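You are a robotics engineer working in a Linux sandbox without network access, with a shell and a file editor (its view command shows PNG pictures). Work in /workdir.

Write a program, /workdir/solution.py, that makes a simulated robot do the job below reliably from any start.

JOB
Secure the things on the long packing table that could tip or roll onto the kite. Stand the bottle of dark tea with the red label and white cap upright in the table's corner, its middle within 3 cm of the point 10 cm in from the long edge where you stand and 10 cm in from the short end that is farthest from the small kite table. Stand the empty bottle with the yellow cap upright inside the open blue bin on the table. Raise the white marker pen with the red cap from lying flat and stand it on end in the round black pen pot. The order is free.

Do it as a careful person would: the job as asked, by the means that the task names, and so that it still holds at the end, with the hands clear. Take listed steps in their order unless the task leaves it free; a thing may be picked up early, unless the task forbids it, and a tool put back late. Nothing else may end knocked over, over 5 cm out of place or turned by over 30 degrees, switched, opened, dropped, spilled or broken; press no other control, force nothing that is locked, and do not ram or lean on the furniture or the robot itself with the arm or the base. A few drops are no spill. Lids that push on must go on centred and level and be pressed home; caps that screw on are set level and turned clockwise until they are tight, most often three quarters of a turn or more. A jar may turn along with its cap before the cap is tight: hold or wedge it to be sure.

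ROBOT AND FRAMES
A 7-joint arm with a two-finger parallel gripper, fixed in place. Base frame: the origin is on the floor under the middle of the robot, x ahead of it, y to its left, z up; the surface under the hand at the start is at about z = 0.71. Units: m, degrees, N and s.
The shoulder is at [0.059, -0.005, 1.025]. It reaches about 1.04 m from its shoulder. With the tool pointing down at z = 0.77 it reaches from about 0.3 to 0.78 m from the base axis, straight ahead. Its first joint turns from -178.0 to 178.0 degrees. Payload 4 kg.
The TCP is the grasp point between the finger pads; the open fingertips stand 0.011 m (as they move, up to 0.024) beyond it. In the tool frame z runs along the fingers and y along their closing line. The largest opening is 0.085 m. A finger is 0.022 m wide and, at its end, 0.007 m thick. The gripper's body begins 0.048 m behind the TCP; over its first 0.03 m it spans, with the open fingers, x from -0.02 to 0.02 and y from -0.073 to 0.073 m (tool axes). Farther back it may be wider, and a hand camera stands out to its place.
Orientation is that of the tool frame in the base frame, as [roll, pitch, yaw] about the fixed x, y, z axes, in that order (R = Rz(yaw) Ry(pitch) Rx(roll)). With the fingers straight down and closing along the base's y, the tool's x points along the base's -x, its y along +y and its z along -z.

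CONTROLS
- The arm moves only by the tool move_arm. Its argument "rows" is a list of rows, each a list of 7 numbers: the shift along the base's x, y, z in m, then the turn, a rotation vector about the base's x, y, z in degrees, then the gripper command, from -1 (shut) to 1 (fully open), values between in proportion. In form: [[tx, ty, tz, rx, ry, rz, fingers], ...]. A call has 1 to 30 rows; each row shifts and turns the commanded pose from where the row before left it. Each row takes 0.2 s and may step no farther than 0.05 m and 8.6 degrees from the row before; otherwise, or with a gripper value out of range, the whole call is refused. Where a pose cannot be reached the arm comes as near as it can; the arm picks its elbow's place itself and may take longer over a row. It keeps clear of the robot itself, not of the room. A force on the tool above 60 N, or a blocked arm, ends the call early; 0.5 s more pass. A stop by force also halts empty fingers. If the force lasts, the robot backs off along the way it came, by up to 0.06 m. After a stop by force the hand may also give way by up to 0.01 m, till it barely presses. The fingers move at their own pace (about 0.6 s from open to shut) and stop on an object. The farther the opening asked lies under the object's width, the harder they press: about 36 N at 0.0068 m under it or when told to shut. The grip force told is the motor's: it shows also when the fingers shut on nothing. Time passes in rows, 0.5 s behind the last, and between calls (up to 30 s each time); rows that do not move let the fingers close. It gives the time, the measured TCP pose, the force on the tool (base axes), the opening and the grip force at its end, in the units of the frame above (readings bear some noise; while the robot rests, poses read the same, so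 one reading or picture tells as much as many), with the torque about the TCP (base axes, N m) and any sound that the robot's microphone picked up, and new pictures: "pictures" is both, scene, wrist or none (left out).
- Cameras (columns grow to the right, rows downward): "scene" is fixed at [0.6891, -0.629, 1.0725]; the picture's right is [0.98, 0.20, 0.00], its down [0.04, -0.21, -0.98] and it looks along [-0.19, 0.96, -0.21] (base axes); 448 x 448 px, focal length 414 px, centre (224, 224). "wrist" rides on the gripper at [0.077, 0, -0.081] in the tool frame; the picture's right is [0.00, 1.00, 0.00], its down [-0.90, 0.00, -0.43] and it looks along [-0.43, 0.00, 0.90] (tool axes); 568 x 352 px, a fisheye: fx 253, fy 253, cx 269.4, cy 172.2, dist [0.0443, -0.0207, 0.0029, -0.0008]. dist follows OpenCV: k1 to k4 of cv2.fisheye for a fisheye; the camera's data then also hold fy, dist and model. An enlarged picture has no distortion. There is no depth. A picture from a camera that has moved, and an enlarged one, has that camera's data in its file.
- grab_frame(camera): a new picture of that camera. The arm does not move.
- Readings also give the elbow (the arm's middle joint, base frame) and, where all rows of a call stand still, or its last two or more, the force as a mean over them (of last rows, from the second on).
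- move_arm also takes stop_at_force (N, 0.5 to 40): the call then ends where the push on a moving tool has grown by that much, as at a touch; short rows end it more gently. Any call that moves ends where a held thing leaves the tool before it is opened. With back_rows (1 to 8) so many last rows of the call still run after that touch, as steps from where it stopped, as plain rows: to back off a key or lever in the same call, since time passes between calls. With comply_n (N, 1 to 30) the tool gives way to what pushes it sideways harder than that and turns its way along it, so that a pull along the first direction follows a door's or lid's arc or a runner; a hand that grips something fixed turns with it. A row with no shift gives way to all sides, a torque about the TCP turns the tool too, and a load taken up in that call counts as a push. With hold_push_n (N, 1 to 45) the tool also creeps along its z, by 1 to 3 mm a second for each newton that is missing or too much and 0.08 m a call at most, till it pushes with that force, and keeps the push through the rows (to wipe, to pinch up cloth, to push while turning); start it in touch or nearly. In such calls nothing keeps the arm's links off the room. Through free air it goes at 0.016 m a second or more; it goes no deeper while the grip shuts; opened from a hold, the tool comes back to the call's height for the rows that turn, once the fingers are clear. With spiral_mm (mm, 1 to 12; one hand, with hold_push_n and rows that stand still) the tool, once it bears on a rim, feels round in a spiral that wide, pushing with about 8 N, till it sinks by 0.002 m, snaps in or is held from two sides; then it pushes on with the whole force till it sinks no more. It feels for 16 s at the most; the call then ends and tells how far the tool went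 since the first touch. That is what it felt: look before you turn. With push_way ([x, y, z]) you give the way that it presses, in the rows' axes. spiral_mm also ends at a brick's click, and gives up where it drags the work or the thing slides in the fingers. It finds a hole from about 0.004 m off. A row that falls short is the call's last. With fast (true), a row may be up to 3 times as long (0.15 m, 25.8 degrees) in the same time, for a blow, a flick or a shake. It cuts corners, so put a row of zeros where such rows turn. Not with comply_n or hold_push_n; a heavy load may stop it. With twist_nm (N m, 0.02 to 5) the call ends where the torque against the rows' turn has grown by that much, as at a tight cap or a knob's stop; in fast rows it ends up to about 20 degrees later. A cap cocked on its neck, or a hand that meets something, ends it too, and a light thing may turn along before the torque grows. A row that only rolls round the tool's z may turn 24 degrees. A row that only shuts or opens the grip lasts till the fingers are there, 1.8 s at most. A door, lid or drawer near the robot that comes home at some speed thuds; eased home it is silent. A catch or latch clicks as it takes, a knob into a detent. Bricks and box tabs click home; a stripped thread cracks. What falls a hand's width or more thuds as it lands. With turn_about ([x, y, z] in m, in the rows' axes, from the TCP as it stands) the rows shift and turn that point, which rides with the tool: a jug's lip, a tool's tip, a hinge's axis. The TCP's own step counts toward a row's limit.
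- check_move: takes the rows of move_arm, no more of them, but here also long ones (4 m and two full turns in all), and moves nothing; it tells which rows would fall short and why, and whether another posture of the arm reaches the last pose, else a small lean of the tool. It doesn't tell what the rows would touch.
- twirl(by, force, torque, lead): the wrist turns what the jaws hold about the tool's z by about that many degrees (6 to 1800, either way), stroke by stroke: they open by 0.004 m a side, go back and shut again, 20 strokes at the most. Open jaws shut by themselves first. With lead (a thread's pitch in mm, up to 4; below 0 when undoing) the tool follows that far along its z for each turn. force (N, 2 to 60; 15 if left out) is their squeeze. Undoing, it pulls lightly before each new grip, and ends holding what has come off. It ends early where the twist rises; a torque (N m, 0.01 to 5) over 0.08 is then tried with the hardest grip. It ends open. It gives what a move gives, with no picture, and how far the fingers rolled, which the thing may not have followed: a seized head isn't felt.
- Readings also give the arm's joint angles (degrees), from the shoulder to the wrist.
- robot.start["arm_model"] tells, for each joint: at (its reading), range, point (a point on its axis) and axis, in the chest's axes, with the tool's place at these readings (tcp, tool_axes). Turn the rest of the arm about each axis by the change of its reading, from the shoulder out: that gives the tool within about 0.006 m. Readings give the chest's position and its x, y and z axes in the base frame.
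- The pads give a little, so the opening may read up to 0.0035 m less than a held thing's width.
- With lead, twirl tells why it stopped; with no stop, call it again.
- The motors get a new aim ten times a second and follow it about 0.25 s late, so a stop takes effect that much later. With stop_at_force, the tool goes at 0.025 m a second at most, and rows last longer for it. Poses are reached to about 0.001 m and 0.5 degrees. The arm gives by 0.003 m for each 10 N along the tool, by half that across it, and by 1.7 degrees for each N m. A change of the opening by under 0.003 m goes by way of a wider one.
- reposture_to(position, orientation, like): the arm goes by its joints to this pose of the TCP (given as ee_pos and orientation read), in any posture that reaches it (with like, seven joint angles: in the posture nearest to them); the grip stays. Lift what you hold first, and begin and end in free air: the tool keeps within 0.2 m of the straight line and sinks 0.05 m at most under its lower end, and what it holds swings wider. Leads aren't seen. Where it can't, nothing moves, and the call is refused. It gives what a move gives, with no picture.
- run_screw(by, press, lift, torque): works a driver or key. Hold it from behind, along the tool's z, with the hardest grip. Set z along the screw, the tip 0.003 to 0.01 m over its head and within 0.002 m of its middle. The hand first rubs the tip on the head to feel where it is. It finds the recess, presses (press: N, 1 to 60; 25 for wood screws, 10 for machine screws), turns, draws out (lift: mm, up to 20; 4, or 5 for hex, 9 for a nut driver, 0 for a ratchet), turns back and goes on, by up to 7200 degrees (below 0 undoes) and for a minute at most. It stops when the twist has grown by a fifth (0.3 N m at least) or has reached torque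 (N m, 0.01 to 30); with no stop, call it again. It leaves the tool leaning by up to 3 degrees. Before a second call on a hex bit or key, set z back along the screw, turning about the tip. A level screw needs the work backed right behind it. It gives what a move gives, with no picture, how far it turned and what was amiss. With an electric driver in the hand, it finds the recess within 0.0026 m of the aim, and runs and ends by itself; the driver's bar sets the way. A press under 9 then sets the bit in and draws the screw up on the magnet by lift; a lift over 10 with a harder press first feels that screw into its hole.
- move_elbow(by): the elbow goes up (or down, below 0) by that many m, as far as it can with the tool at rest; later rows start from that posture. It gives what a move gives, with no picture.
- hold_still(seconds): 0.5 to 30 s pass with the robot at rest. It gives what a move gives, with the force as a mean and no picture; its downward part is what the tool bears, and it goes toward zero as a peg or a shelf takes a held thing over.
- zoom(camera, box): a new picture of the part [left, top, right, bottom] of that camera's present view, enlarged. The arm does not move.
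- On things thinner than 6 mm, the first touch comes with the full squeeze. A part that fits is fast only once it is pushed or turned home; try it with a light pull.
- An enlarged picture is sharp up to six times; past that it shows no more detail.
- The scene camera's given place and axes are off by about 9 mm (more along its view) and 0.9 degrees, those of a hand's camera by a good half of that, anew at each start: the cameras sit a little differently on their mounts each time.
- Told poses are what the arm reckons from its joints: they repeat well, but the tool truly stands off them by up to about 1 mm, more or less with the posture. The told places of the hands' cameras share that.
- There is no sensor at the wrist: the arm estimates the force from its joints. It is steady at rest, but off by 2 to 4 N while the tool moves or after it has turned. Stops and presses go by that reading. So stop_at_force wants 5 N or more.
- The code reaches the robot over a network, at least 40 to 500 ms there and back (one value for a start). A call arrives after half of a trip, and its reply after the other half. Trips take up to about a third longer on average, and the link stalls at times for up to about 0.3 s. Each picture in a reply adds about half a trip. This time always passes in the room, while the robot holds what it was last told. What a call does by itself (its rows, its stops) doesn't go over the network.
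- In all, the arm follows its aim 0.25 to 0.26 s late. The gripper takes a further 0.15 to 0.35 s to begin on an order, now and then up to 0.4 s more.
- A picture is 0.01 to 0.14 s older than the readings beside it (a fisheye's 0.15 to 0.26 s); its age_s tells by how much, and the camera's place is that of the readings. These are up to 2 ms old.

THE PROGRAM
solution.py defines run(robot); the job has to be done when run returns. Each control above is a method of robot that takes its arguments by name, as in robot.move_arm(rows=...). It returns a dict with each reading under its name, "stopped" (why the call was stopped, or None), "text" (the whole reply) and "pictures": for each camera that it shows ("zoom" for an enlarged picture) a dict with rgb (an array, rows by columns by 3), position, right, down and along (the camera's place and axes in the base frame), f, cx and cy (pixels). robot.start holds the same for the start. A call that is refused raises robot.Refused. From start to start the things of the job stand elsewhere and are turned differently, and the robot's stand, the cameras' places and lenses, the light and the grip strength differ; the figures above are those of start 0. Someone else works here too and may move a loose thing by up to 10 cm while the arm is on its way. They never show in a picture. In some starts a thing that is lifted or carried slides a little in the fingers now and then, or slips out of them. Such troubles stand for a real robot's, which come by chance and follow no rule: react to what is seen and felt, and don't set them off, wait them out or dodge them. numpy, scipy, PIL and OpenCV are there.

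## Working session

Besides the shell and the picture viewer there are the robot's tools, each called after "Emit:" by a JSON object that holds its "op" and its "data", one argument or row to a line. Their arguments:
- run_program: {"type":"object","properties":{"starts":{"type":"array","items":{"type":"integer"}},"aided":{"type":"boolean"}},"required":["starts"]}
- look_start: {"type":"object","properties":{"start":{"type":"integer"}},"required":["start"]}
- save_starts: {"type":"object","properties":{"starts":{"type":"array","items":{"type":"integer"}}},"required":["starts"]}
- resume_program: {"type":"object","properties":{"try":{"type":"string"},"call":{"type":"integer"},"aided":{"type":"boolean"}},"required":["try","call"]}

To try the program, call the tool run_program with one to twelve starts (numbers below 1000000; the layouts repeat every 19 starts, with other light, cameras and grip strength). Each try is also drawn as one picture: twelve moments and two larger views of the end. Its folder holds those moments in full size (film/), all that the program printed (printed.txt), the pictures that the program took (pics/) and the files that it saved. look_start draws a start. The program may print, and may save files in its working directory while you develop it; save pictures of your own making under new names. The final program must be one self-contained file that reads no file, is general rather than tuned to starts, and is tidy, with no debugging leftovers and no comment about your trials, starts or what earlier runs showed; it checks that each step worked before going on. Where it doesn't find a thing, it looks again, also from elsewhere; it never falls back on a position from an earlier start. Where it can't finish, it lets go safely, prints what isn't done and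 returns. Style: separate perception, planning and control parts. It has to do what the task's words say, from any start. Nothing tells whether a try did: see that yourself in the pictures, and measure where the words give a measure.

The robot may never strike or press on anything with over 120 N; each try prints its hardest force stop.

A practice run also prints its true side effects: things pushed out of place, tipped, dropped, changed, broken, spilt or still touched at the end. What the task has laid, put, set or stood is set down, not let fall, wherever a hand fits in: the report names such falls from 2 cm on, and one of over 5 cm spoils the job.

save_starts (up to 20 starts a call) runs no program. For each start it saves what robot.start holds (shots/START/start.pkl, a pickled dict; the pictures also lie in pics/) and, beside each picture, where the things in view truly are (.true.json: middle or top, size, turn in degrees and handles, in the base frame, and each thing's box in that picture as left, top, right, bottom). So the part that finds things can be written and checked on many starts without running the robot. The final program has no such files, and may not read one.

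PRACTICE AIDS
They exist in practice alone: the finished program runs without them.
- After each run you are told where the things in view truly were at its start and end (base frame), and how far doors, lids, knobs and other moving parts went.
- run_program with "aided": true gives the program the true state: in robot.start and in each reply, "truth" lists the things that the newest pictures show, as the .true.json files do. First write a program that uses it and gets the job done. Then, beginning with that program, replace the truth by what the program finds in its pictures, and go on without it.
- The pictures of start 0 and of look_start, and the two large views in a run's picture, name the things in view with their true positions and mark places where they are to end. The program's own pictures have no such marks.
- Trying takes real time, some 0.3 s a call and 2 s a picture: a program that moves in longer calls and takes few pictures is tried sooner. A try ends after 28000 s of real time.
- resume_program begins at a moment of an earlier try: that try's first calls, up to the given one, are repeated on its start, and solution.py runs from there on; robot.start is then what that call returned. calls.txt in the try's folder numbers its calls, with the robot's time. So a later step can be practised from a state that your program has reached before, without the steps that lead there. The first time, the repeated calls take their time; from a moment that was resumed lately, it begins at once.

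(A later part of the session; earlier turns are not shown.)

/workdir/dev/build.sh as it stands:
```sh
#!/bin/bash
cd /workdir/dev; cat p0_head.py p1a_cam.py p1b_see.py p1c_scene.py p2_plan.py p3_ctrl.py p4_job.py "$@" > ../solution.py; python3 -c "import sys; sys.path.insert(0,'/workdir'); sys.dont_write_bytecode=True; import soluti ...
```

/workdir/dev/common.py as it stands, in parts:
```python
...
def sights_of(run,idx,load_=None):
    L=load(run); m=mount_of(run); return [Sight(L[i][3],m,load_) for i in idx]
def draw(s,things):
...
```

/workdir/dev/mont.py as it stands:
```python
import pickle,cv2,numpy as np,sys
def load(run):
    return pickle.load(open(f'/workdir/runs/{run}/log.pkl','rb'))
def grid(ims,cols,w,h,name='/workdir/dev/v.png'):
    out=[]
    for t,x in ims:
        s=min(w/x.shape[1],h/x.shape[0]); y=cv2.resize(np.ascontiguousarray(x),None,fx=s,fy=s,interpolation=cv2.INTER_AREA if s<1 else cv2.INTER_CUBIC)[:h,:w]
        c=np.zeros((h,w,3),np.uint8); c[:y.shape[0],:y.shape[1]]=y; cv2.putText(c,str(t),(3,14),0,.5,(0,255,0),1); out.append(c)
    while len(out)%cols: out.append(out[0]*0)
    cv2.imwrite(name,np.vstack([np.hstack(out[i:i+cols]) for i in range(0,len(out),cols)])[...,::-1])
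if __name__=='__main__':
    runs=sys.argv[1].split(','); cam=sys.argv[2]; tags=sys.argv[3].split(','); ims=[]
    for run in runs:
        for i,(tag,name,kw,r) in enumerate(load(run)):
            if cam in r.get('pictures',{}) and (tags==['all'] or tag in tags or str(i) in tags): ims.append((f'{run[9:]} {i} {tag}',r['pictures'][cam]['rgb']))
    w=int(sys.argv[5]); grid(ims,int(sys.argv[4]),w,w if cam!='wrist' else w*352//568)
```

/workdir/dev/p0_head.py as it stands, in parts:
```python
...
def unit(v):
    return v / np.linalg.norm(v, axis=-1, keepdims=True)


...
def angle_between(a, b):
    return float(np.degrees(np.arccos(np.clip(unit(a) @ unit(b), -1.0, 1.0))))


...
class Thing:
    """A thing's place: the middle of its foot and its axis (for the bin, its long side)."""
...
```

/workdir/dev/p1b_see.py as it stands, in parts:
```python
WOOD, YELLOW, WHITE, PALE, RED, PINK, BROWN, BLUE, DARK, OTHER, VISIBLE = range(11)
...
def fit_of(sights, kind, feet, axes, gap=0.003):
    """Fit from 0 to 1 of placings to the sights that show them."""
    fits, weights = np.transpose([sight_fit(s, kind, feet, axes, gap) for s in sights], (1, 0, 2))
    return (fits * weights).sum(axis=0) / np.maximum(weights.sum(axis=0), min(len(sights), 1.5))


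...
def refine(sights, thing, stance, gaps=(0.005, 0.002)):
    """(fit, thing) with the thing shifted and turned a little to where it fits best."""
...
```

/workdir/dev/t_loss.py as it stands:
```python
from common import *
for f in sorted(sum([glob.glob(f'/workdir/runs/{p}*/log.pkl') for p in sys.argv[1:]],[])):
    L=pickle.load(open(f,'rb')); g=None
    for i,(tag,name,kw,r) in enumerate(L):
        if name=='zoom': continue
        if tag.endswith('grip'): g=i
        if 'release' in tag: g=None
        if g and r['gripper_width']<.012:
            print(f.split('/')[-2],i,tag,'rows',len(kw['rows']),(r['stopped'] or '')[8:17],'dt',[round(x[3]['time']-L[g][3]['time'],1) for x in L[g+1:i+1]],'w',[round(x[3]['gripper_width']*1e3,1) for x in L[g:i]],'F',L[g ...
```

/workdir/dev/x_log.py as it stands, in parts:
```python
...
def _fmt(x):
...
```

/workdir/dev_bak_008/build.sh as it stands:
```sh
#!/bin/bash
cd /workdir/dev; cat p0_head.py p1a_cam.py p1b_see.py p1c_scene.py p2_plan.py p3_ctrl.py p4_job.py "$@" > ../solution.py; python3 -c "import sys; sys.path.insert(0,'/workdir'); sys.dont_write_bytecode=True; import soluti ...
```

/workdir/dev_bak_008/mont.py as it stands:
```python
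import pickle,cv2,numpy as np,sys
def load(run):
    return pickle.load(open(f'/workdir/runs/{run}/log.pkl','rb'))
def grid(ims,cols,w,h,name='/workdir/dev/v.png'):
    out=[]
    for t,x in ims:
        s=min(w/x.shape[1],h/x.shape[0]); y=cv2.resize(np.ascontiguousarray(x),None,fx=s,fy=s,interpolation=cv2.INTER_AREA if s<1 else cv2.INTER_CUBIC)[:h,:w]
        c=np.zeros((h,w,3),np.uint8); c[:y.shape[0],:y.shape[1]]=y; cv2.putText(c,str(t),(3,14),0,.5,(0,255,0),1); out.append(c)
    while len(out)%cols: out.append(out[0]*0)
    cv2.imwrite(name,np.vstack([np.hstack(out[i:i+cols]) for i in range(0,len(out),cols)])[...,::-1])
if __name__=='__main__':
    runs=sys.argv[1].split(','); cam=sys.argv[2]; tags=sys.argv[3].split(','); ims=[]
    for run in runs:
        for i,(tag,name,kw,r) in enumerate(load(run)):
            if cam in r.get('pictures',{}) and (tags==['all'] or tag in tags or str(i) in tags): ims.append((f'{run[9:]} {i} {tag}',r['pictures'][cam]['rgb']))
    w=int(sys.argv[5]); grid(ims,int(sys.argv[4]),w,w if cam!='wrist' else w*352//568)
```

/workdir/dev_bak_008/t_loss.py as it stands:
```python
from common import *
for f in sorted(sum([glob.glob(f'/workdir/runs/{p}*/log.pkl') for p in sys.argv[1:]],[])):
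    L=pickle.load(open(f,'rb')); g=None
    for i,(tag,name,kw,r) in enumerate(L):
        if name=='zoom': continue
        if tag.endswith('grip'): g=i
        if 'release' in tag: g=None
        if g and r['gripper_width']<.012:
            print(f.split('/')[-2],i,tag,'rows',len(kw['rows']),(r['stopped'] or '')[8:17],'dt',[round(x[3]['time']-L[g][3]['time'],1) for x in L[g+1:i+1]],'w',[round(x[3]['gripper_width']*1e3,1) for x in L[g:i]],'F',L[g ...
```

Emit:
{"op": "run_program", "data": {
  "starts": [0,2,3,4,8,9],
  "aided": true
}}

```text
start 0: the program ran to its end; ended at 269 s after 113 calls; force stops 0; side effects: none; picture: runs/011_start0/film.png
truly, at the start (base frame, m): empty bottle middle [0.479, 0.263, 0.823], turned 132.0 degrees; packing table front top [0.643, 0.135, 0.71], turned -45.0 degrees; empty bottle middle [0.474, 0.392, 0.823], turned 153.0 degrees; marker pen middle [0.497, 0.524, 0.719], turned 138.0 degrees; pen pot middle [0.259, 0.514, 0.759], turned 162.0 degrees; lid middle [0.479, 0.263, 0.932], turned 132.0 degrees; lid middle [0.474, 0.392, 0.932], turned 153.0 degrees; bin marked CLIPS middle [0.704, 0.136, 0.772], turned 179.0 degrees
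truly, at the end (base frame, m): empty bottle middle [0.161, 0.572, 0.823], turned -179.0 degrees; packing table front top [0.643, 0.135, 0.71], turned -45.0 degrees; empty bottle middle [0.684, 0.181, 0.827], turned -178.0 degrees; marker pen middle [0.26, 0.516, 0.781], turned 9.0 degrees; pen pot middle [0.259, 0.514, 0.759], turned 162.0 degrees; lid middle [0.161, 0.572, 0.932], turned -179.0 degrees
Looking again, since the fingers did not get hold of the marker pen.
Both bottles and the pen stand in their places.

start 2: the program ran to its end; ended at 852 s after 288 calls; force stops 0; side effects: empty bottle tipped; picture: runs/011_start2/film.png
truly, at the start (base frame, m): empty bottle middle [0.221, 0.366, 0.823], turned -114.0 degrees; packing table front top [0.643, 0.064, 0.71], turned -45.0 degrees; empty bottle middle [0.414, 0.179, 0.823], turned -75.0 degrees; parts bin top [0.776, -0.027, 0.714], turned -143.0 degrees; marker pen middle [0.503, 0.395, 0.719], turned -87.0 degrees; pen pot middle [0.319, 0.313, 0.759], turned -158.0 degrees; lid middle [0.414, 0.179, 0.932], turned -75.0 degrees; lid middle [0.221, 0.366, 0.932], turned -114.0 degrees
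truly, at the end (base frame, m): empty bottle middle [0.167, 0.499, 0.823], turned -102.0 degrees; packing table front top [0.643, 0.064, 0.71], turned -45.0 degrees; empty bottle middle [0.76, -0.04, 0.772], turned 1.0 degrees; parts bin top [0.776, -0.027, 0.714], turned -143.0 degrees; marker pen middle [0.321, 0.313, 0.781], turned -7.0 degrees; pen pot middle [0.32, 0.313, 0.759], turned -158.0 degrees; lid middle [0.167, 0.499, 0.932], turned -102.0 degrees
Looking again, since the hand found no way to raise the empty bottle.
Looking again, since the hand found no way to raise the empty bottle.
Looking again, since the marker pen is no longer where it was.
Looking again, since the hand found no way to raise the empty bottle.
Looking again, since the hand found no way to raise the empty bottle.
Looking again, since the hand found no way to raise the empty bottle.
Looking again, since the hand found no way to raise the empty bottle.
Looking again, since the hand found no way to raise the empty bottle.
Looking again, since the hand found no way to raise the empty bottle.
Looking again, since the hand found no way to raise the empty bottle.
Looking again, since the hand found no way to raise the empty bottle.
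Looking again, since the hand found no way to raise the empty bottle.
Not done: stand the empty bottle in the blue bin.

start 3: the program ran to its end; ended at 228 s after 93 calls; force stops 0; side effects: none; picture: runs/011_start3/film.png
truly, at the start (base frame, m): empty bottle middle [0.308, 0.554, 0.823], turned 67.0 degrees; packing table front top [0.643, 0.134, 0.71], turned -45.0 degrees; empty bottle middle [0.532, 0.322, 0.823], turned 116.0 degrees; parts bin top [0.704, 0.149, 0.714], turned -44.0 degrees; marker pen middle [0.641, 0.432, 0.719], turned -37.0 degrees; pen pot middle [0.238, 0.405, 0.759], turned -59.0 degrees; lid middle [0.532, 0.322, 0.932], turned 116.0 degrees
truly, at the end (base frame, m): empty bottle middle [0.164, 0.57, 0.823], turned 81.0 degrees; packing table front top [0.643, 0.134, 0.71], turned -45.0 degrees; empty bottle middle [0.702, 0.149, 0.827], turned 93.0 degrees; marker pen middle [0.238, 0.405, 0.781], turned 150.0 degrees; pen pot middle [0.238, 0.405, 0.759], turned -59.0 degrees; lid middle [0.164, 0.57, 0.932], turned 81.0 degrees
Both bottles and the pen stand in their places.

start 4: the program ran to its end; ended at 686 s after 277 calls; force stops 0; side effects: empty bottle tipped; picture: runs/011_start4/film.png
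truly, at the start (base frame, m): empty bottle middle [0.293, 0.387, 0.823], turned 117.0 degrees; packing table front top [0.679, 0.099, 0.71], turned -45.0 degrees; empty bottle middle [0.513, 0.237, 0.823], turned -25.0 degrees; marker pen middle [0.566, 0.446, 0.719], turned 67.0 degrees; pen pot middle [0.346, 0.552, 0.759], turned 138.0 degrees; lid middle [0.293, 0.387, 0.932], turned 117.0 degrees; lid middle [0.513, 0.237, 0.932], turned -25.0 degrees
truly, at the end (base frame, m): empty bottle middle [0.195, 0.537, 0.823], turned 134.0 degrees; packing table front top [0.679, 0.099, 0.71], turned -45.0 degrees; empty bottle middle [0.72, 0.058, 0.768], turned 6.0 degrees; marker pen middle [0.344, 0.552, 0.781], turned -17.0 degrees; pen pot middle [0.346, 0.552, 0.759], turned 138.0 degrees; lid middle [0.195, 0.537, 0.932], turned 134.0 degrees
Looking again, since the hand found no way to raise the empty bottle.
Looking again, since the hand found no way to raise the empty bottle.
Looking again, since the hand found no way to raise the empty bottle.
Looking again, since the hand found no way to raise the empty bottle.
Looking again, since the hand found no way to raise the empty bottle.
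Looking again, since the hand found no way to raise the empty bottle.
Looking again, since the hand found no way to raise the empty bottle.
Looking again, since the hand found no way to raise the empty bottle.
Looking again, since the hand found no way to raise the empty bottle.
Looking again, since the hand found no way to raise the empty bottle.
Looking again, since the hand found no way to raise the empty bottle.
Not done: stand the empty bottle in the blue bin.

start 8: the program ran to its end; ended at 242 s after 99 calls; force stops 0; side effects: none; picture: runs/011_start8/film.png
truly, at the start (base frame, m): empty bottle middle [0.478, 0.296, 0.823], turned -173.0 degrees; packing table front top [0.679, 0.099, 0.71], turned -45.0 degrees; empty bottle middle [0.481, 0.46, 0.823], turned 47.0 degrees; parts bin top [0.64, 0.142, 0.714], turned 119.0 degrees; marker pen middle [0.631, 0.425, 0.719], turned 123.0 degrees; pen pot middle [0.285, 0.408, 0.759], turned 68.0 degrees; lid middle [0.478, 0.296, 0.932], turned -173.0 degrees; bin marked CLIPS middle [0.64, 0.142, 0.772], turned 119.0 degrees
truly, at the end (base frame, m): empty bottle middle [0.198, 0.537, 0.823], turned -132.0 degrees; packing table front top [0.679, 0.099, 0.71], turned -45.0 degrees; empty bottle middle [0.627, 0.135, 0.827], turned 13.0 degrees; marker pen middle [0.284, 0.409, 0.781], turned 144.0 degrees; pen pot middle [0.285, 0.408, 0.759], turned 68.0 degrees; lid middle [0.198, 0.537, 0.932], turned -132.0 degrees
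Both bottles and the pen stand in their places.

start 9: the program ran to its end; ended at 824 s after 296 calls; force stops 0; side effects: empty bottle tipped; picture: runs/011_start9/film.png
truly, at the start (base frame, m): empty bottle middle [0.491, 0.177, 0.823], turned 122.0 degrees; empty bottle middle [0.514, 0.295, 0.823], turned -150.0 degrees; marker pen middle [0.624, 0.384, 0.719], turned -46.0 degrees; pen pot middle [0.382, 0.337, 0.759], turned -177.0 degrees; lid middle [0.514, 0.295, 0.932], turned -150.0 degrees
truly, at the end (base frame, m): empty bottle middle [0.198, 0.538, 0.823], turned 176.0 degrees; empty bottle middle [0.675, 0.018, 0.769], turned 159.0 degrees; marker pen middle [0.381, 0.337, 0.781], turned 130.0 degrees; pen pot middle [0.382, 0.337, 0.759], turned -177.0 degrees; lid middle [0.638, -0.081, 0.794], turned 159.0 degrees
Looking again, since the hand found no way to raise the empty bottle.
Looking again, since the hand found no way to raise the empty bottle.
Looking again, since the hand found no way to raise the empty bottle.
Looking again, since the hand found no way to raise the empty bottle.
Looking again, since the hand found no way to raise the empty bottle.
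Looking again, since the hand found no way to raise the empty bottle.
Looking again, since the hand found no way to raise the empty bottle.
Looking again, since the hand found no way to raise the empty bottle.
Looking again, since the hand found no way to raise the empty bottle.
Looking again, since the hand found no way to raise the empty bottle.
Looking again, since the hand found no way to raise the empty bottle.
Not done: stand the empty bottle in the blue bin.
```

```bash
cd /workdir/runs; for s in 0 2 3 4 8 9; do echo == $s; grep -A22 SABOTAGE 011_start$s/out.txt | grep -E "SABOT|empty|feel_t|righting|find bin" | cut -c1-130 | head -9; done; grep -B6 -A6 "did not get" 011_start0/out.txt | cut -c1-150; ls 011_start2/film
```

```text
== 0
   SABOTAGE lean -52.85113366840197
47 t112 update>refine standing (0.196 empty@[0.704, 0.141, 0.825])
47 t112 update>find empty (0.839 empty@[0.713, 0.103, 0.807]/b-62e33)
47 t112 leave_standing>confirm empty empty@[0.713, 0.103, 0.807]/b-62e33
49 t115 update>find bin (0.660 bin@[0.704, 0.134, 0.773]/b89e0)
53 t120 update>refine leaning (0.840 empty@[0.712, 0.103, 0.797]/b-64e33)
53 t120 update>find empty (0.846 empty@[0.712, 0.104, 0.797]/b-63e32)
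53 t120 inspect>confirm empty empty@[0.712, 0.103, 0.797]/b-64e33
53 t120 right_bottle>plan_righting (GP[0.752, 0.022, 0.863]/t-65l3r0 [0.6864, 0.1796, 0.712] 0)
== 2
   SABOTAGE lean -66.96644346197246
46 t129 update>refine standing (0.137 empty@[0.768, -0.041, 0.824])
46 t129 update>find empty (0.786 empty@[0.761, -0.041, 0.77]/b-73e17)
46 t129 leave_standing>confirm empty empty@[0.761, -0.041, 0.77]/b-73e17
48 t133 update>find bin (0.687 bin@[0.778, -0.029, 0.772]/b127e0)
52 t141 update>refine leaning (0.809 empty@[0.762, -0.042, 0.771]/b-74e18)
52 t141 update>find empty (0.814 empty@[0.762, -0.042, 0.772]/b-74e18)
52 t141 inspect>confirm empty empty@[0.762, -0.042, 0.771]/b-74e18
52 t141 right_bottle>plan_righting None
== 3
   SABOTAGE lean -51.67533001634277
45 t110 update>refine standing (0.111 empty@[0.722, 0.129, 0.825])
45 t110 update>find empty (0.916 empty@[0.727, 0.12, 0.841]/b-55e71)
45 t110 leave_standing>confirm empty empty@[0.727, 0.12, 0.841]/b-55e71
47 t114 update>find bin (0.729 bin@[0.705, 0.151, 0.773]/b46e0)
51 t120 update>refine leaning (0.871 empty@[0.724, 0.119, 0.833]/b-53e70)
51 t120 update>find empty (0.871 empty@[0.724, 0.119, 0.834]/b-53e70)
51 t120 inspect>confirm empty empty@[0.724, 0.119, 0.833]/b-53e70
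51 t120 right_bottle>plan_righting (GP[0.744, 0.093, 0.942]/t119l-20r0 [0.7009, 0.1497, 0.712] 0)
== 4
   SABOTAGE lean -57.9245775633642
30 t71 update>refine standing (0.129 empty@[0.709, 0.085, 0.825])
30 t71 update>find empty (0.822 empty@[0.72, 0.058, 0.776]/b-82e18)
30 t71 leave_standing>confirm empty empty@[0.72, 0.058, 0.776]/b-82e18
32 t74 update>find bin (0.675 bin@[0.718, 0.075, 0.773]/b98e0)
36 t81 update>refine leaning (0.892 empty@[0.72, 0.058, 0.769]/b-84e15)
36 t81 update>find empty (0.890 empty@[0.72, 0.058, 0.769]/b-84e15)
36 t81 inspect>confirm empty empty@[0.72, 0.058, 0.769]/b-84e15
36 t81 right_bottle>plan_righting None
== 8
   SABOTAGE lean -50.63308158992259
49 t120 update>refine standing (0.099 empty@[0.644, 0.119, 0.824])
49 t120 update>find empty (0.496 empty@[0.652, 0.068, 0.824])
49 t120 leave_standing>confirm empty empty@[0.652, 0.068, 0.824]
49 t120 next_step>plan_order (pen empty)
56 t139 take>feel_toward 0.001
== 9
   SABOTAGE lean -60.89869563433411
31 t83 update>refine standing (0.128 empty@[0.712, 0.026, 0.824])
31 t83 update>find empty (0.555 empty@[0.685, 0.021, 0.803]/b-104e32)
31 t83 leave_standing>confirm empty empty@[0.685, 0.021, 0.803]/b-104e32
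33 t87 update>find bin (0.715 bin@[0.68, 0.044, 0.772]/b48e0)
37 t93 update>refine leaning (0.513 empty@[0.678, 0.022, 0.786]/b-111e28)
37 t93 update>find empty (0.510 empty@[0.679, 0.022, 0.788]/b-111e28)
37 t93 inspect>confirm empty empty@[0.678, 0.022, 0.786]/b-111e28
37 t93 right_bottle>plan_righting None
66 t153 update>refine lying (0.909 pen@[0.497, 0.523, 0.719]/b137e0)
66 t153 inspect>confirm pen pen@[0.497, 0.523, 0.719]/b137e0
66 t153 pot_pen>plan_pick pen (0.539 GP[0.458, 0.557, 0.74]/t-98l30r5 pen@[0.259, 0.514, 0.782])
68 t156 update>refine lying (0.906 pen@[0.497, 0.523, 0.719]/b137e0)
68 t156 take>confirm pen pen@[0.497, 0.523, 0.719]/b137e0
69 t159 take>feel_toward 0.000
Looking again, since the fingers did not get hold of the marker pen.
80 t187 survey>find bin (0.693 bin@[0.704, 0.137, 0.773]/b90e0)
80 t187 survey>find pot (0.504 pot@[0.258, 0.515, 0.759])
80 t187 survey>find tea (0.573 tea@[0.161, 0.572, 0.825])
80 t187 survey>find empty (0.719 empty@[0.685, 0.182, 0.825])
80 t187 survey>find pen (0.740 pen@[0.432, 0.461, 0.719]/b150e0)
80 t187 next_step>plan_order (pen)
00_0s.png
01_29s.png
02_75s.png
03_102s.png
04_139s.png
05_190s.png
06_271s.png
07_343s.png
08_429s.png
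09_548s.png
10_764s.png
11_852s.png
```

```bash
cd /workdir/dev && python3 - <<'E'
from common import *
ims=[]
for run,idx in (('011_start2',(50,52)),('011_start4',(34,36)),('011_start9',(35,37)),('011_start8',(49,))):
    L=load(run)
    for i in idx: ims.append((f'{run} {i}',np.asarray(L[i][3]['pictures']['wrist']['rgb'])))
    print(run,[(t['name'],t['centre'],t.get('tilt')) for t in L[idx[-1]][3]['truth'] if t['name'] in('lid','empty bottle')],[t for t in L[idx[-1]][3]['truth'] if 'bin' in t['name']])
ims.append(('end2',cv2.imread('/workdir/runs/011_start2/film/11_852s.png')[...,::-1]))
ims.append(('end9',cv2.imread(sorted(glob.glob('/workdir/runs/011_start9/film/*'))[-1])[...,::-1]))
montage(ims,3,520,322)
E
grep -E "empty" /workdir/runs/011_start8/out.txt | sed -n 9,22p | cut -c1-140
```

```text
011_start2 [('empty bottle', [0.167, 0.499, 0.823], 0), ('empty bottle', [0.76, -0.04, 0.772], 75), ('lid', [0.793, -0.141, 0.802], 75)] [{'name': 'parts bin', 'top': [0.776, -0.027, 0.714], 'size': [0.136, 0.221], 'yaw': -143.0}, {'name': 'bin marked CLIPS', 'centre': [0.776, -0.027, 0.772], 'size': [0.15, 0.235, 0.125], 'yaw': -143.0, 'tilt': 0, 'foot_top_z': [0.71, 0.835], 'handles': [[0.707, 0.064, 0.775]]}]
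011_start4 [('empty bottle', [0.293, 0.387, 0.823], 0), ('empty bottle', [0.72, 0.058, 0.768], 77), ('lid', [0.732, -0.048, 0.793], 77)] [{'name': 'parts bin', 'top': [0.719, 0.073, 0.714], 'size': [0.136, 0.221], 'yaw': 7.0}, {'name': 'bin marked CLIPS', 'centre': [0.719, 0.073, 0.772], 'size': [0.15, 0.235, 0.125], 'yaw': 7.0, 'tilt': 0, 'foot_top_z': [0.71, 0.835], 'handles': [[0.734, -0.041, 0.775]]}]
011_start9 [('empty bottle', [0.491, 0.177, 0.823], 0), ('empty bottle', [0.675, 0.018, 0.769], 77), ('lid', [0.491, 0.177, 0.932], 0), ('lid', [0.638, -0.081, 0.794], 77)] [{'name': 'parts bin', 'top': [0.682, 0.042, 0.714], 'size': [0.136, 0.221], 'yaw': -42.0}, {'name': 'bin marked CLIPS', 'centre': [0.682, 0.042, 0.772], 'size': [0.15, 0.235, 0.125], 'yaw': -42.0, 'tilt': 0, 'foot_top_z': [0.71, 0.835], 'handles': [[0.605, -0.043, 0.775]]}]
011_start8 [('empty bottle', [0.198, 0.537, 0.823], 0), ('empty bottle', [0.64, 0.101, 0.829], 19), ('lid', [0.653, 0.068, 0.933], 19)] [{'name': 'parts bin', 'top': [0.64, 0.142, 0.714], 'size': [0.136, 0.221], 'yaw': 119.0}, {'name': 'bin marked CLIPS', 'centre': [0.64, 0.142, 0.772], 'size': [0.15, 0.235, 0.125], 'yaw': 119.0, 'tilt': 0, 'foot_top_z': [0.71, 0.835], 'handles': [[0.74, 0.198, 0.775]]}]
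49 t120 update>refine standing (0.099 empty@[0.644, 0.119, 0.824])
49 t120 update>find empty (0.496 empty@[0.652, 0.068, 0.824])
49 t120 leave_standing>confirm empty empty@[0.652, 0.068, 0.824]
49 t120 next_step>plan_order (pen empty)
73 t179 next_step>plan_order (empty)
77 t188 update>refine standing (0.510 empty@[0.653, 0.074, 0.824])
77 t188 update>find empty (0.950 empty@[0.643, 0.101, 0.841]/b-70e70)
77 t188 inspect>confirm empty empty@[0.643, 0.101, 0.841]/b-70e70
81 t194 update>refine leaning (0.855 empty@[0.64, 0.102, 0.835]/b-68e70)
81 t194 update>find empty (0.860 empty@[0.64, 0.103, 0.833]/b-68e70)
81 t194 inspect>confirm empty empty@[0.64, 0.102, 0.835]/b-68e70
90 t218 update>refine standing (0.789 empty@[0.628, 0.134, 0.824])
90 t218 update>find empty (0.790 empty@[0.628, 0.134, 0.824])
90 t218 leave_standing>confirm empty empty@[0.628, 0.134, 0.824]
```

View /workdir/dev/v.png

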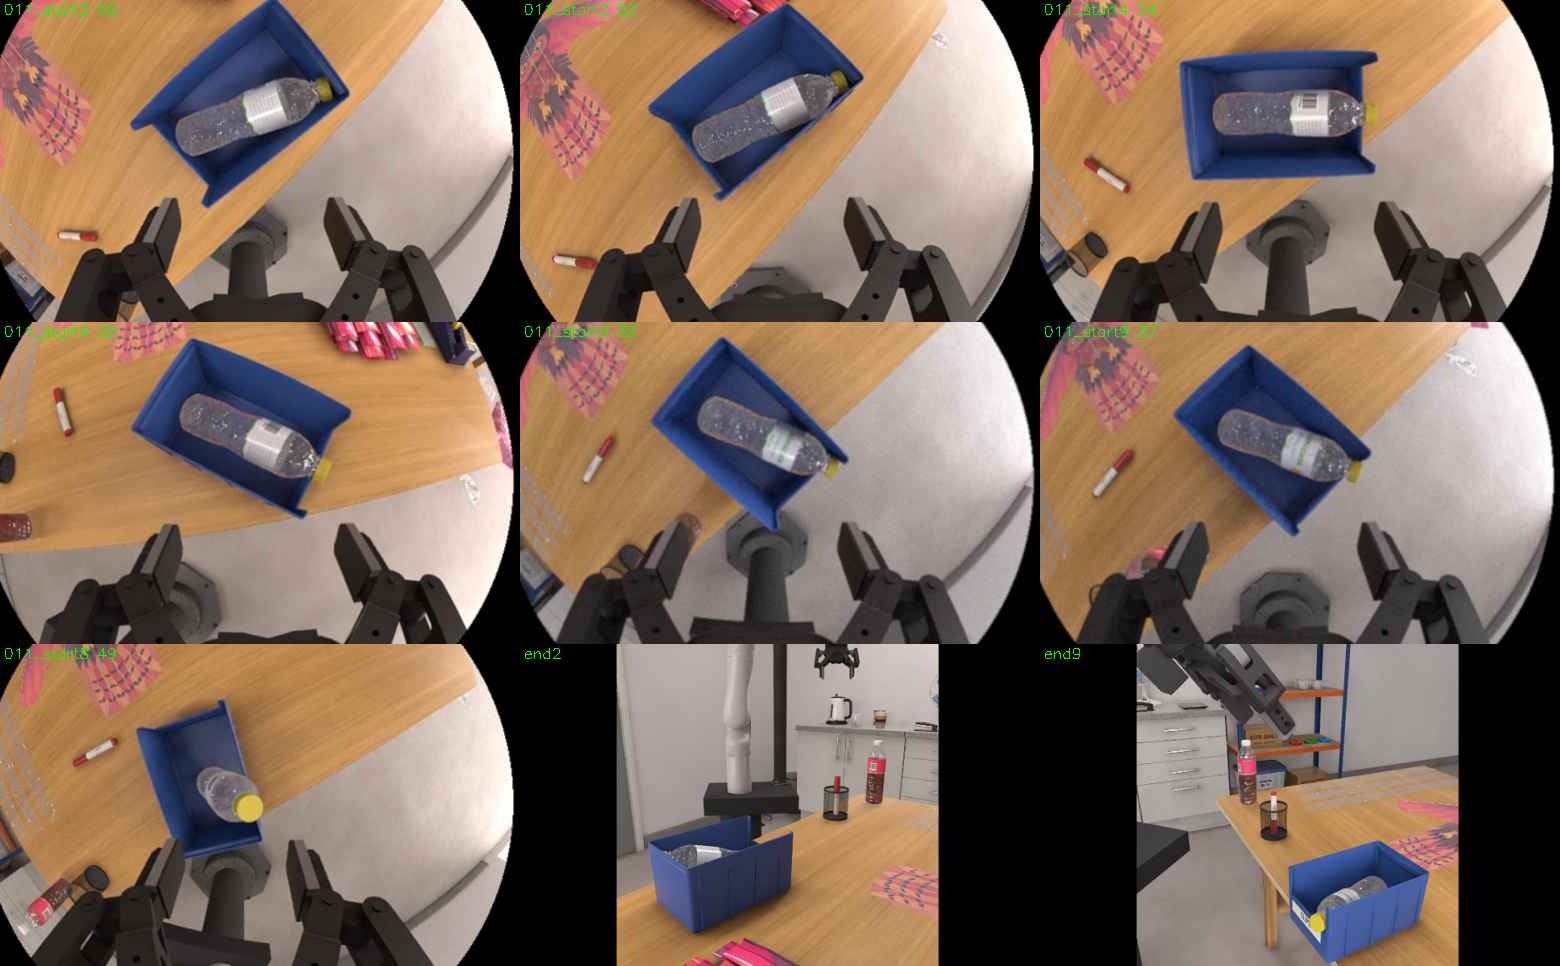

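```bash
cd /workdir/dev && ./build.sh x_log.py && python3 - <<'E'
from common import *
S=sights_of('011_start9',(35,37))
c,l=np.array([0.675, 0.018, 0.769]),np.array([0.638, -0.081, 0.794]); ax=unit(l-c); T=Thing('empty',c-.113*ax,ax)
print(fit_of(S,'empty',T.foot[None],T.axis[None]),_fmt(refine(S,T,'leaning')),angle_between(c-S[0].eye,c-S[1].eye))
ims=[]
for s in S:
    ims+=[('',draw(s,[T]))]+[(n,np.repeat((255*s.colours[k]).astype(np.uint8)[...,None],3,2)) for n,k in(('Y',YELLOW),('W',WHITE),('O',OTHER))]
montage([(n,im[:260,120:420]) for n,im in ims],4,330,286)
E
```

```text
ok 3.13.1Traceback (most recent call last):
  File "<stdin>", line 4, in <module>
NameError: name '_fmt' is not defined
```

View /workdir/dev/v.png

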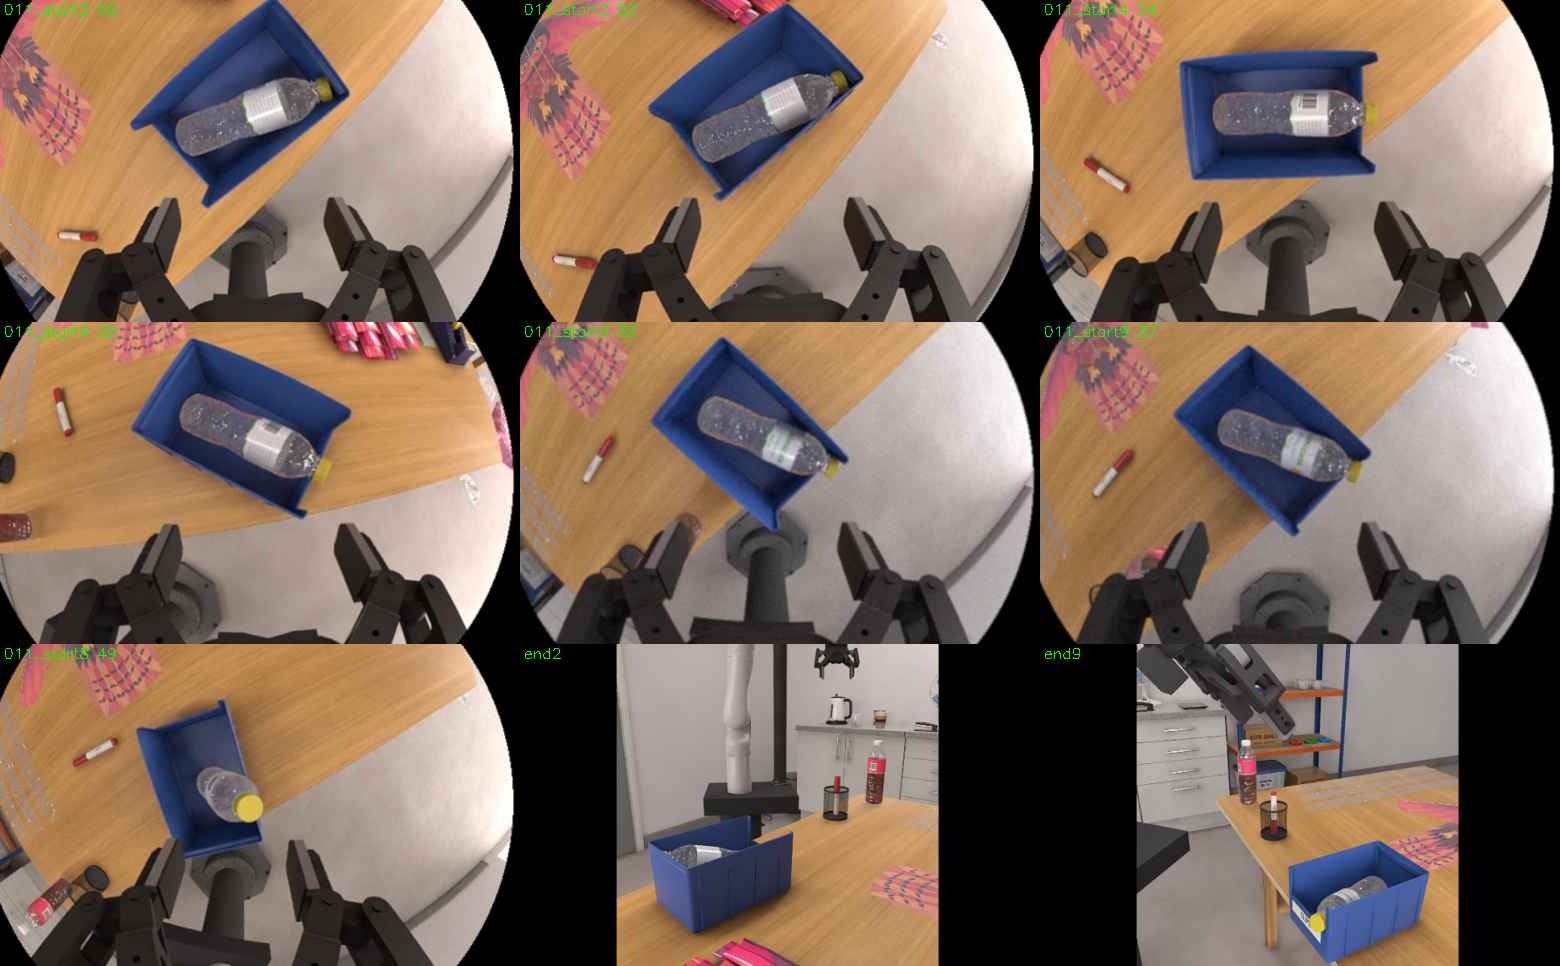

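Emit:
{"op": "run_program", "data": {
  "starts": [38,39,40,41,42,43,44,45,46,47,48,49]
}}

```text
start 38: the program ran to its end; ended at 200 s after 79 calls; force stops 0; side effects: none; picture: runs/012_start38/film.png
truly, at the start (base frame, m): empty bottle middle [0.479, 0.263, 0.823], turned 132.0 degrees; empty bottle middle [0.474, 0.392, 0.823], turned 153.0 degrees; marker pen middle [0.497, 0.524, 0.719], turned 138.0 degrees; pen pot middle [0.26, 0.514, 0.759], turned 162.0 degrees; lid middle [0.474, 0.392, 0.932], turned 153.0 degrees; lid middle [0.479, 0.263, 0.932], turned 132.0 degrees
truly, at the end (base frame, m): empty bottle middle [0.166, 0.572, 0.823], turned -180.0 degrees; packing table front top [0.643, 0.134, 0.71], turned -45.0 degrees; empty bottle middle [0.705, 0.133, 0.827], turned 121.0 degrees; marker pen middle [0.262, 0.514, 0.781], turned 152.0 degrees; pen pot middle [0.26, 0.514, 0.759], turned 162.0 degrees; lid middle [0.166, 0.572, 0.932], turned -180.0 degrees
Both bottles and the pen stand in their places.

start 39: the program ran to its end; ended at 178 s after 77 calls; force stops 0; side effects: none; picture: runs/012_start39/film.png
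truly, at the start (base frame, m): empty bottle middle [0.483, 0.404, 0.823], turned -54.0 degrees; packing table front top [0.714, 0.135, 0.71], turned -45.0 degrees; empty bottle middle [0.601, 0.147, 0.823], turned 112.0 degrees; marker pen middle [0.688, 0.442, 0.719], turned 123.0 degrees; pen pot middle [0.31, 0.489, 0.759], turned -123.0 degrees; lid middle [0.483, 0.404, 0.932], turned -54.0 degrees
truly, at the end (base frame, m): empty bottle middle [0.233, 0.571, 0.823], turned -24.0 degrees; packing table front top [0.714, 0.135, 0.71], turned -45.0 degrees; empty bottle middle [0.818, 0.219, 0.827], turned 113.0 degrees; parts bin top [0.816, 0.22, 0.714], turned -133.0 degrees; marker pen middle [0.311, 0.491, 0.781], turned 160.0 degrees; pen pot middle [0.31, 0.489, 0.759], turned -123.0 degrees; lid middle [0.233, 0.571, 0.932], turned -24.0 degrees
Both bottles and the pen stand in their places.

start 40: the program ran to its end; ended at 217 s after 83 calls; force stops 0; side effects: none; picture: runs/012_start40/film.png
truly, at the start (base frame, m): empty bottle middle [0.221, 0.366, 0.823], turned -114.0 degrees; packing table front top [0.643, 0.064, 0.71], turned -45.0 degrees; empty bottle middle [0.414, 0.179, 0.823], turned -75.0 degrees; parts bin top [0.776, -0.027, 0.714], turned -143.0 degrees; marker pen middle [0.503, 0.395, 0.719], turned -87.0 degrees; pen pot middle [0.319, 0.313, 0.759], turned -158.0 degrees; lid middle [0.414, 0.179, 0.932], turned -75.0 degrees; lid middle [0.221, 0.366, 0.932], turned -114.0 degrees
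truly, at the end (base frame, m): empty bottle middle [0.164, 0.498, 0.823], turned -102.0 degrees; packing table front top [0.643, 0.064, 0.71], turned -45.0 degrees; empty bottle middle [0.776, -0.031, 0.827], turned -104.0 degrees; parts bin top [0.776, -0.027, 0.714], turned -143.0 degrees; marker pen middle [0.319, 0.312, 0.781], turned -7.0 degrees; pen pot middle [0.32, 0.313, 0.759], turned -158.0 degrees; lid middle [0.164, 0.498, 0.932], turned -102.0 degrees
Both bottles and the pen stand in their places.

start 41: the program ran to its end; ended at 189 s after 77 calls; force stops 0; side effects: none; picture: runs/012_start41/film.png
truly, at the start (base frame, m): empty bottle middle [0.307, 0.554, 0.823], turned 68.0 degrees; empty bottle middle [0.532, 0.322, 0.823], turned 116.0 degrees; parts bin top [0.704, 0.149, 0.714], turned -44.0 degrees; marker pen middle [0.641, 0.432, 0.719], turned -37.0 degrees; pen pot middle [0.238, 0.405, 0.759], turned -59.0 degrees; lid middle [0.532, 0.322, 0.932], turned 116.0 degrees; bin marked CLIPS middle [0.704, 0.149, 0.772], turned -44.0 degrees
truly, at the end (base frame, m): empty bottle middle [0.163, 0.571, 0.823], turned 81.0 degrees; packing table front top [0.643, 0.135, 0.71], turned -45.0 degrees; empty bottle middle [0.707, 0.151, 0.827], turned 95.0 degrees; marker pen middle [0.238, 0.404, 0.781], turned 153.0 degrees; pen pot middle [0.238, 0.405, 0.759], turned -59.0 degrees; lid middle [0.163, 0.571, 0.932], turned 81.0 degrees
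Both bottles and the pen stand in their places.

start 42: the program ran to its end; ended at 189 s after 76 calls; force stops 0; side effects: none; picture: runs/012_start42/film.png
truly, at the start (base frame, m): empty bottle middle [0.293, 0.387, 0.823], turned 117.0 degrees; packing table front top [0.679, 0.099, 0.71], turned -45.0 degrees; empty bottle middle [0.513, 0.237, 0.823], turned -25.0 degrees; marker pen middle [0.566, 0.446, 0.719], turned 67.0 degrees; pen pot middle [0.346, 0.552, 0.759], turned 138.0 degrees; lid middle [0.293, 0.387, 0.932], turned 117.0 degrees; lid middle [0.513, 0.237, 0.932], turned -25.0 degrees
truly, at the end (base frame, m): empty bottle middle [0.199, 0.536, 0.823], turned 134.0 degrees; packing table front top [0.679, 0.099, 0.71], turned -45.0 degrees; empty bottle middle [0.718, 0.073, 0.827], turned -46.0 degrees; marker pen middle [0.344, 0.551, 0.781], turned -18.0 degrees; pen pot middle [0.346, 0.552, 0.759], turned 138.0 degrees; lid middle [0.199, 0.536, 0.932], turned 134.0 degrees
Both bottles and the pen stand in their places.

start 43: the program ran to its end; ended at 248 s after 94 calls; force stops 0; side effects: none; picture: runs/012_start43/film.png
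truly, at the start (base frame, m): empty bottle middle [0.461, 0.42, 0.823], turned 85.0 degrees; empty bottle middle [0.497, 0.185, 0.823], turned -14.0 degrees; marker pen middle [0.556, 0.368, 0.719], turned 70.0 degrees; pen pot middle [0.273, 0.311, 0.759], turned 56.0 degrees; lid middle [0.461, 0.42, 0.932], turned 85.0 degrees; lid middle [0.497, 0.185, 0.932], turned -15.0 degrees
truly, at the end (base frame, m): empty bottle middle [0.201, 0.467, 0.823], turned 112.0 degrees; packing table front top [0.679, 0.028, 0.71], turned -45.0 degrees; empty bottle middle [0.725, 0.05, 0.827], turned -33.0 degrees; parts bin top [0.725, 0.052, 0.714], turned -101.0 degrees; marker pen middle [0.273, 0.312, 0.781], turned -51.0 degrees; pen pot middle [0.273, 0.311, 0.759], turned 56.0 degrees; lid middle [0.201, 0.467, 0.932], turned 112.0 degrees
Looking again, since the tea bottle is no longer between the fingers.
Both bottles and the pen stand in their places.

start 44: the program ran to its end; ended at 186 s after 77 calls; force stops 0; side effects: none; picture: runs/012_start44/film.png
truly, at the start (base frame, m): empty bottle middle [0.299, 0.344, 0.823], turned 112.0 degrees; packing table front top [0.643, 0.064, 0.71], turned -45.0 degrees; empty bottle middle [0.431, 0.227, 0.823], turned 45.0 degrees; marker pen middle [0.612, 0.323, 0.719], turned -10.0 degrees; pen pot middle [0.324, 0.513, 0.759], turned -33.0 degrees; lid middle [0.299, 0.344, 0.932], turned 112.0 degrees; lid middle [0.431, 0.227, 0.932], turned 45.0 degrees
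truly, at the end (base frame, m): empty bottle middle [0.16, 0.498, 0.823], turned 134.0 degrees; packing table front top [0.643, 0.064, 0.71], turned -45.0 degrees; empty bottle middle [0.737, 0.082, 0.827], turned 20.0 degrees; marker pen middle [0.326, 0.512, 0.781], turned 146.0 degrees; pen pot middle [0.324, 0.513, 0.759], turned -33.0 degrees; lid middle [0.16, 0.498, 0.932], turned 134.0 degrees
Both bottles and the pen stand in their places.

start 45: the program ran to its end; ended at 207 s after 78 calls; force stops 0; side effects: none; picture: runs/012_start45/film.png
truly, at the start (base frame, m): empty bottle middle [0.288, 0.344, 0.823], turned 28.0 degrees; empty bottle middle [0.502, 0.192, 0.823], turned 43.0 degrees; marker pen middle [0.523, 0.387, 0.719], turned 125.0 degrees; pen pot middle [0.247, 0.589, 0.759], turned -97.0 degrees; lid middle [0.502, 0.192, 0.932], turned 43.0 degrees; lid middle [0.288, 0.344, 0.932], turned 28.0 degrees
truly, at the end (base frame, m): empty bottle middle [0.162, 0.5, 0.823], turned 51.0 degrees; packing table front top [0.643, 0.064, 0.71], turned -45.0 degrees; empty bottle middle [0.751, -0.057, 0.827], turned 15.0 degrees; marker pen middle [0.247, 0.59, 0.781], turned 152.0 degrees; pen pot middle [0.247, 0.589, 0.759], turned -96.0 degrees; lid middle [0.162, 0.5, 0.932], turned 51.0 degrees
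Both bottles and the pen stand in their places.

start 46: the program ran to its end; ended at 179 s after 74 calls; force stops 0; side effects: none; picture: runs/012_start46/film.png
truly, at the start (base frame, m): empty bottle middle [0.478, 0.296, 0.823], turned -173.0 degrees; empty bottle middle [0.481, 0.46, 0.823], turned 47.0 degrees; marker pen middle [0.631, 0.425, 0.719], turned 123.0 degrees; pen pot middle [0.285, 0.408, 0.759], turned 68.0 degrees; lid middle [0.481, 0.46, 0.932], turned 47.0 degrees; lid middle [0.478, 0.296, 0.932], turned -173.0 degrees
truly, at the end (base frame, m): empty bottle middle [0.202, 0.534, 0.823], turned -132.0 degrees; packing table front top [0.679, 0.099, 0.71], turned -45.0 degrees; empty bottle middle [0.63, 0.137, 0.827], turned 13.0 degrees; marker pen middle [0.271, 0.406, 0.78], turned -170.0 degrees; pen pot middle [0.285, 0.408, 0.759], turned 68.0 degrees; lid middle [0.202, 0.534, 0.932], turned -132.0 degrees
Looking again, since the marker pen is no longer between the fingers.
Both bottles and the pen stand in their places.

start 47: the program ran to its end; ended at 260 s after 94 calls; force stops 0; side effects: none; picture: runs/012_start47/film.png
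truly, at the start (base frame, m): empty bottle middle [0.491, 0.177, 0.823], turned 122.0 degrees; packing table front top [0.679, 0.099, 0.71], turned -45.0 degrees; empty bottle middle [0.514, 0.295, 0.823], turned -150.0 degrees; parts bin top [0.682, 0.043, 0.714], turned -42.0 degrees; marker pen middle [0.624, 0.384, 0.719], turned -46.0 degrees; pen pot middle [0.382, 0.337, 0.759], turned -177.0 degrees; lid middle [0.491, 0.177, 0.932], turned 122.0 degrees; lid middle [0.514, 0.295, 0.932], turned -150.0 degrees; bin marked CLIPS middle [0.682, 0.043, 0.772], turned -42.0 degrees
truly, at the end (base frame, m): empty bottle middle [0.197, 0.537, 0.823], turned 176.0 degrees; packing table front top [0.679, 0.099, 0.71], turned -45.0 degrees; empty bottle middle [0.683, 0.042, 0.827], turned -179.0 degrees; marker pen middle [0.381, 0.336, 0.781], turned 163.0 degrees; pen pot middle [0.382, 0.337, 0.759], turned -177.0 degrees; lid middle [0.197, 0.537, 0.932], turned 176.0 degrees
Looking again, since the marker pen was not seen where it was expected.
Both bottles and the pen stand in their places.

start 48: the program ran to its end; ended at 188 s after 77 calls; force stops 0; side effects: none; picture: runs/012_start48/film.png
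truly, at the start (base frame, m): empty bottle middle [0.326, 0.344, 0.823], turned -26.0 degrees; empty bottle middle [0.498, 0.184, 0.823], turned 135.0 degrees; marker pen middle [0.592, 0.455, 0.719], turned -42.0 degrees; pen pot middle [0.413, 0.431, 0.759], turned 32.0 degrees; lid middle [0.326, 0.344, 0.932], turned -26.0 degrees; lid middle [0.498, 0.184, 0.932], turned 134.0 degrees
truly, at the end (base frame, m): empty bottle middle [0.233, 0.5, 0.823], turned -7.0 degrees; empty bottle middle [0.694, 0.019, 0.827], turned 113.0 degrees; marker pen middle [0.414, 0.429, 0.781], turned 122.0 degrees; pen pot middle [0.413, 0.431, 0.759], turned 32.0 degrees; lid middle [0.233, 0.5, 0.932], turned -7.0 degrees
Both bottles and the pen stand in their places.

start 49: the program ran to its end; ended at 194 s after 83 calls; force stops 0; side effects: none; picture: runs/012_start49/film.png
truly, at the start (base frame, m): empty bottle middle [0.41, 0.234, 0.823], turned 172.0 degrees; packing table front top [0.679, 0.029, 0.71], turned -45.0 degrees; empty bottle middle [0.478, 0.154, 0.823], turned -160.0 degrees; marker pen middle [0.558, 0.403, 0.719], turned -85.0 degrees; pen pot middle [0.321, 0.327, 0.759], turned -172.0 degrees; lid middle [0.478, 0.154, 0.932], turned -160.0 degrees; lid middle [0.41, 0.234, 0.932], turned 172.0 degrees
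truly, at the end (base frame, m): empty bottle middle [0.197, 0.466, 0.823], turned -150.0 degrees; packing table front top [0.679, 0.029, 0.71], turned -45.0 degrees; empty bottle middle [0.813, 0.014, 0.827], turned -180.0 degrees; parts bin top [0.811, 0.018, 0.714], turned -139.0 degrees; marker pen middle [0.321, 0.327, 0.781], turned -52.0 degrees; pen pot middle [0.321, 0.327, 0.759], turned -172.0 degrees; lid middle [0.197, 0.466, 0.932], turned -150.0 degrees
Both bottles and the pen stand in their places.
```

```bash
cd /workdir/dev && python3 t_loss.py 012 | cut -c1-220; tail -2 common.py | cut -c1-100; python3 - <<'E'
from common import *
from common import _fmt
S=sights_of('011_start9',(35,37))
c,l=np.array([0.675, 0.018, 0.769]),np.array([0.638, -0.081, 0.794]); ax=unit(l-c); T=Thing('empty',c-.113*ax,ax)
print(fit_of(S,'empty',T.foot[None],T.axis[None]),_fmt(refine(S,T,'leaning')),angle_between(c-S[0].eye,c-S[1].eye))
ims=[]
for s in S:
    ims+=[('',draw(s,[T]))]+[(n,np.repeat((255*s.colours[k]).astype(np.uint8)[...,None],3,2)) for n,k in(('Y',YELLOW),('W',WHITE),('O',OTHER))]
montage([(n,im[:260,120:420]) for n,im in ims],4,300,260)
E
```

```text
012_start43 62 move_bottle.travel rows 14 in row 10 dt [1.9, 3.0, 6.1] w [30.9, 30.9, 30.9] F 27.0 z 0.97 lean 0 0 None
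012_start46 65 pot_pen.feel_toward rows 18 in row 13 dt [0.9, 3.0, 6.3, 7.2, 10.4, 11.2, 13.1, 17.4, 20.5] w [20.5, 20.5, 20.5, 20.5, 20.5, 20.1, 20.1, 20.1, 20.1] F 22.3 z 0.8478 lean 20 -71 None
    return im
exec(open('/workdir/dev/x_log.py').read().split('def run(')[0])
[0.754] (0.775 empty@[0.674, 0.017, 0.771]/b-111e14) 18.126263668020975
```

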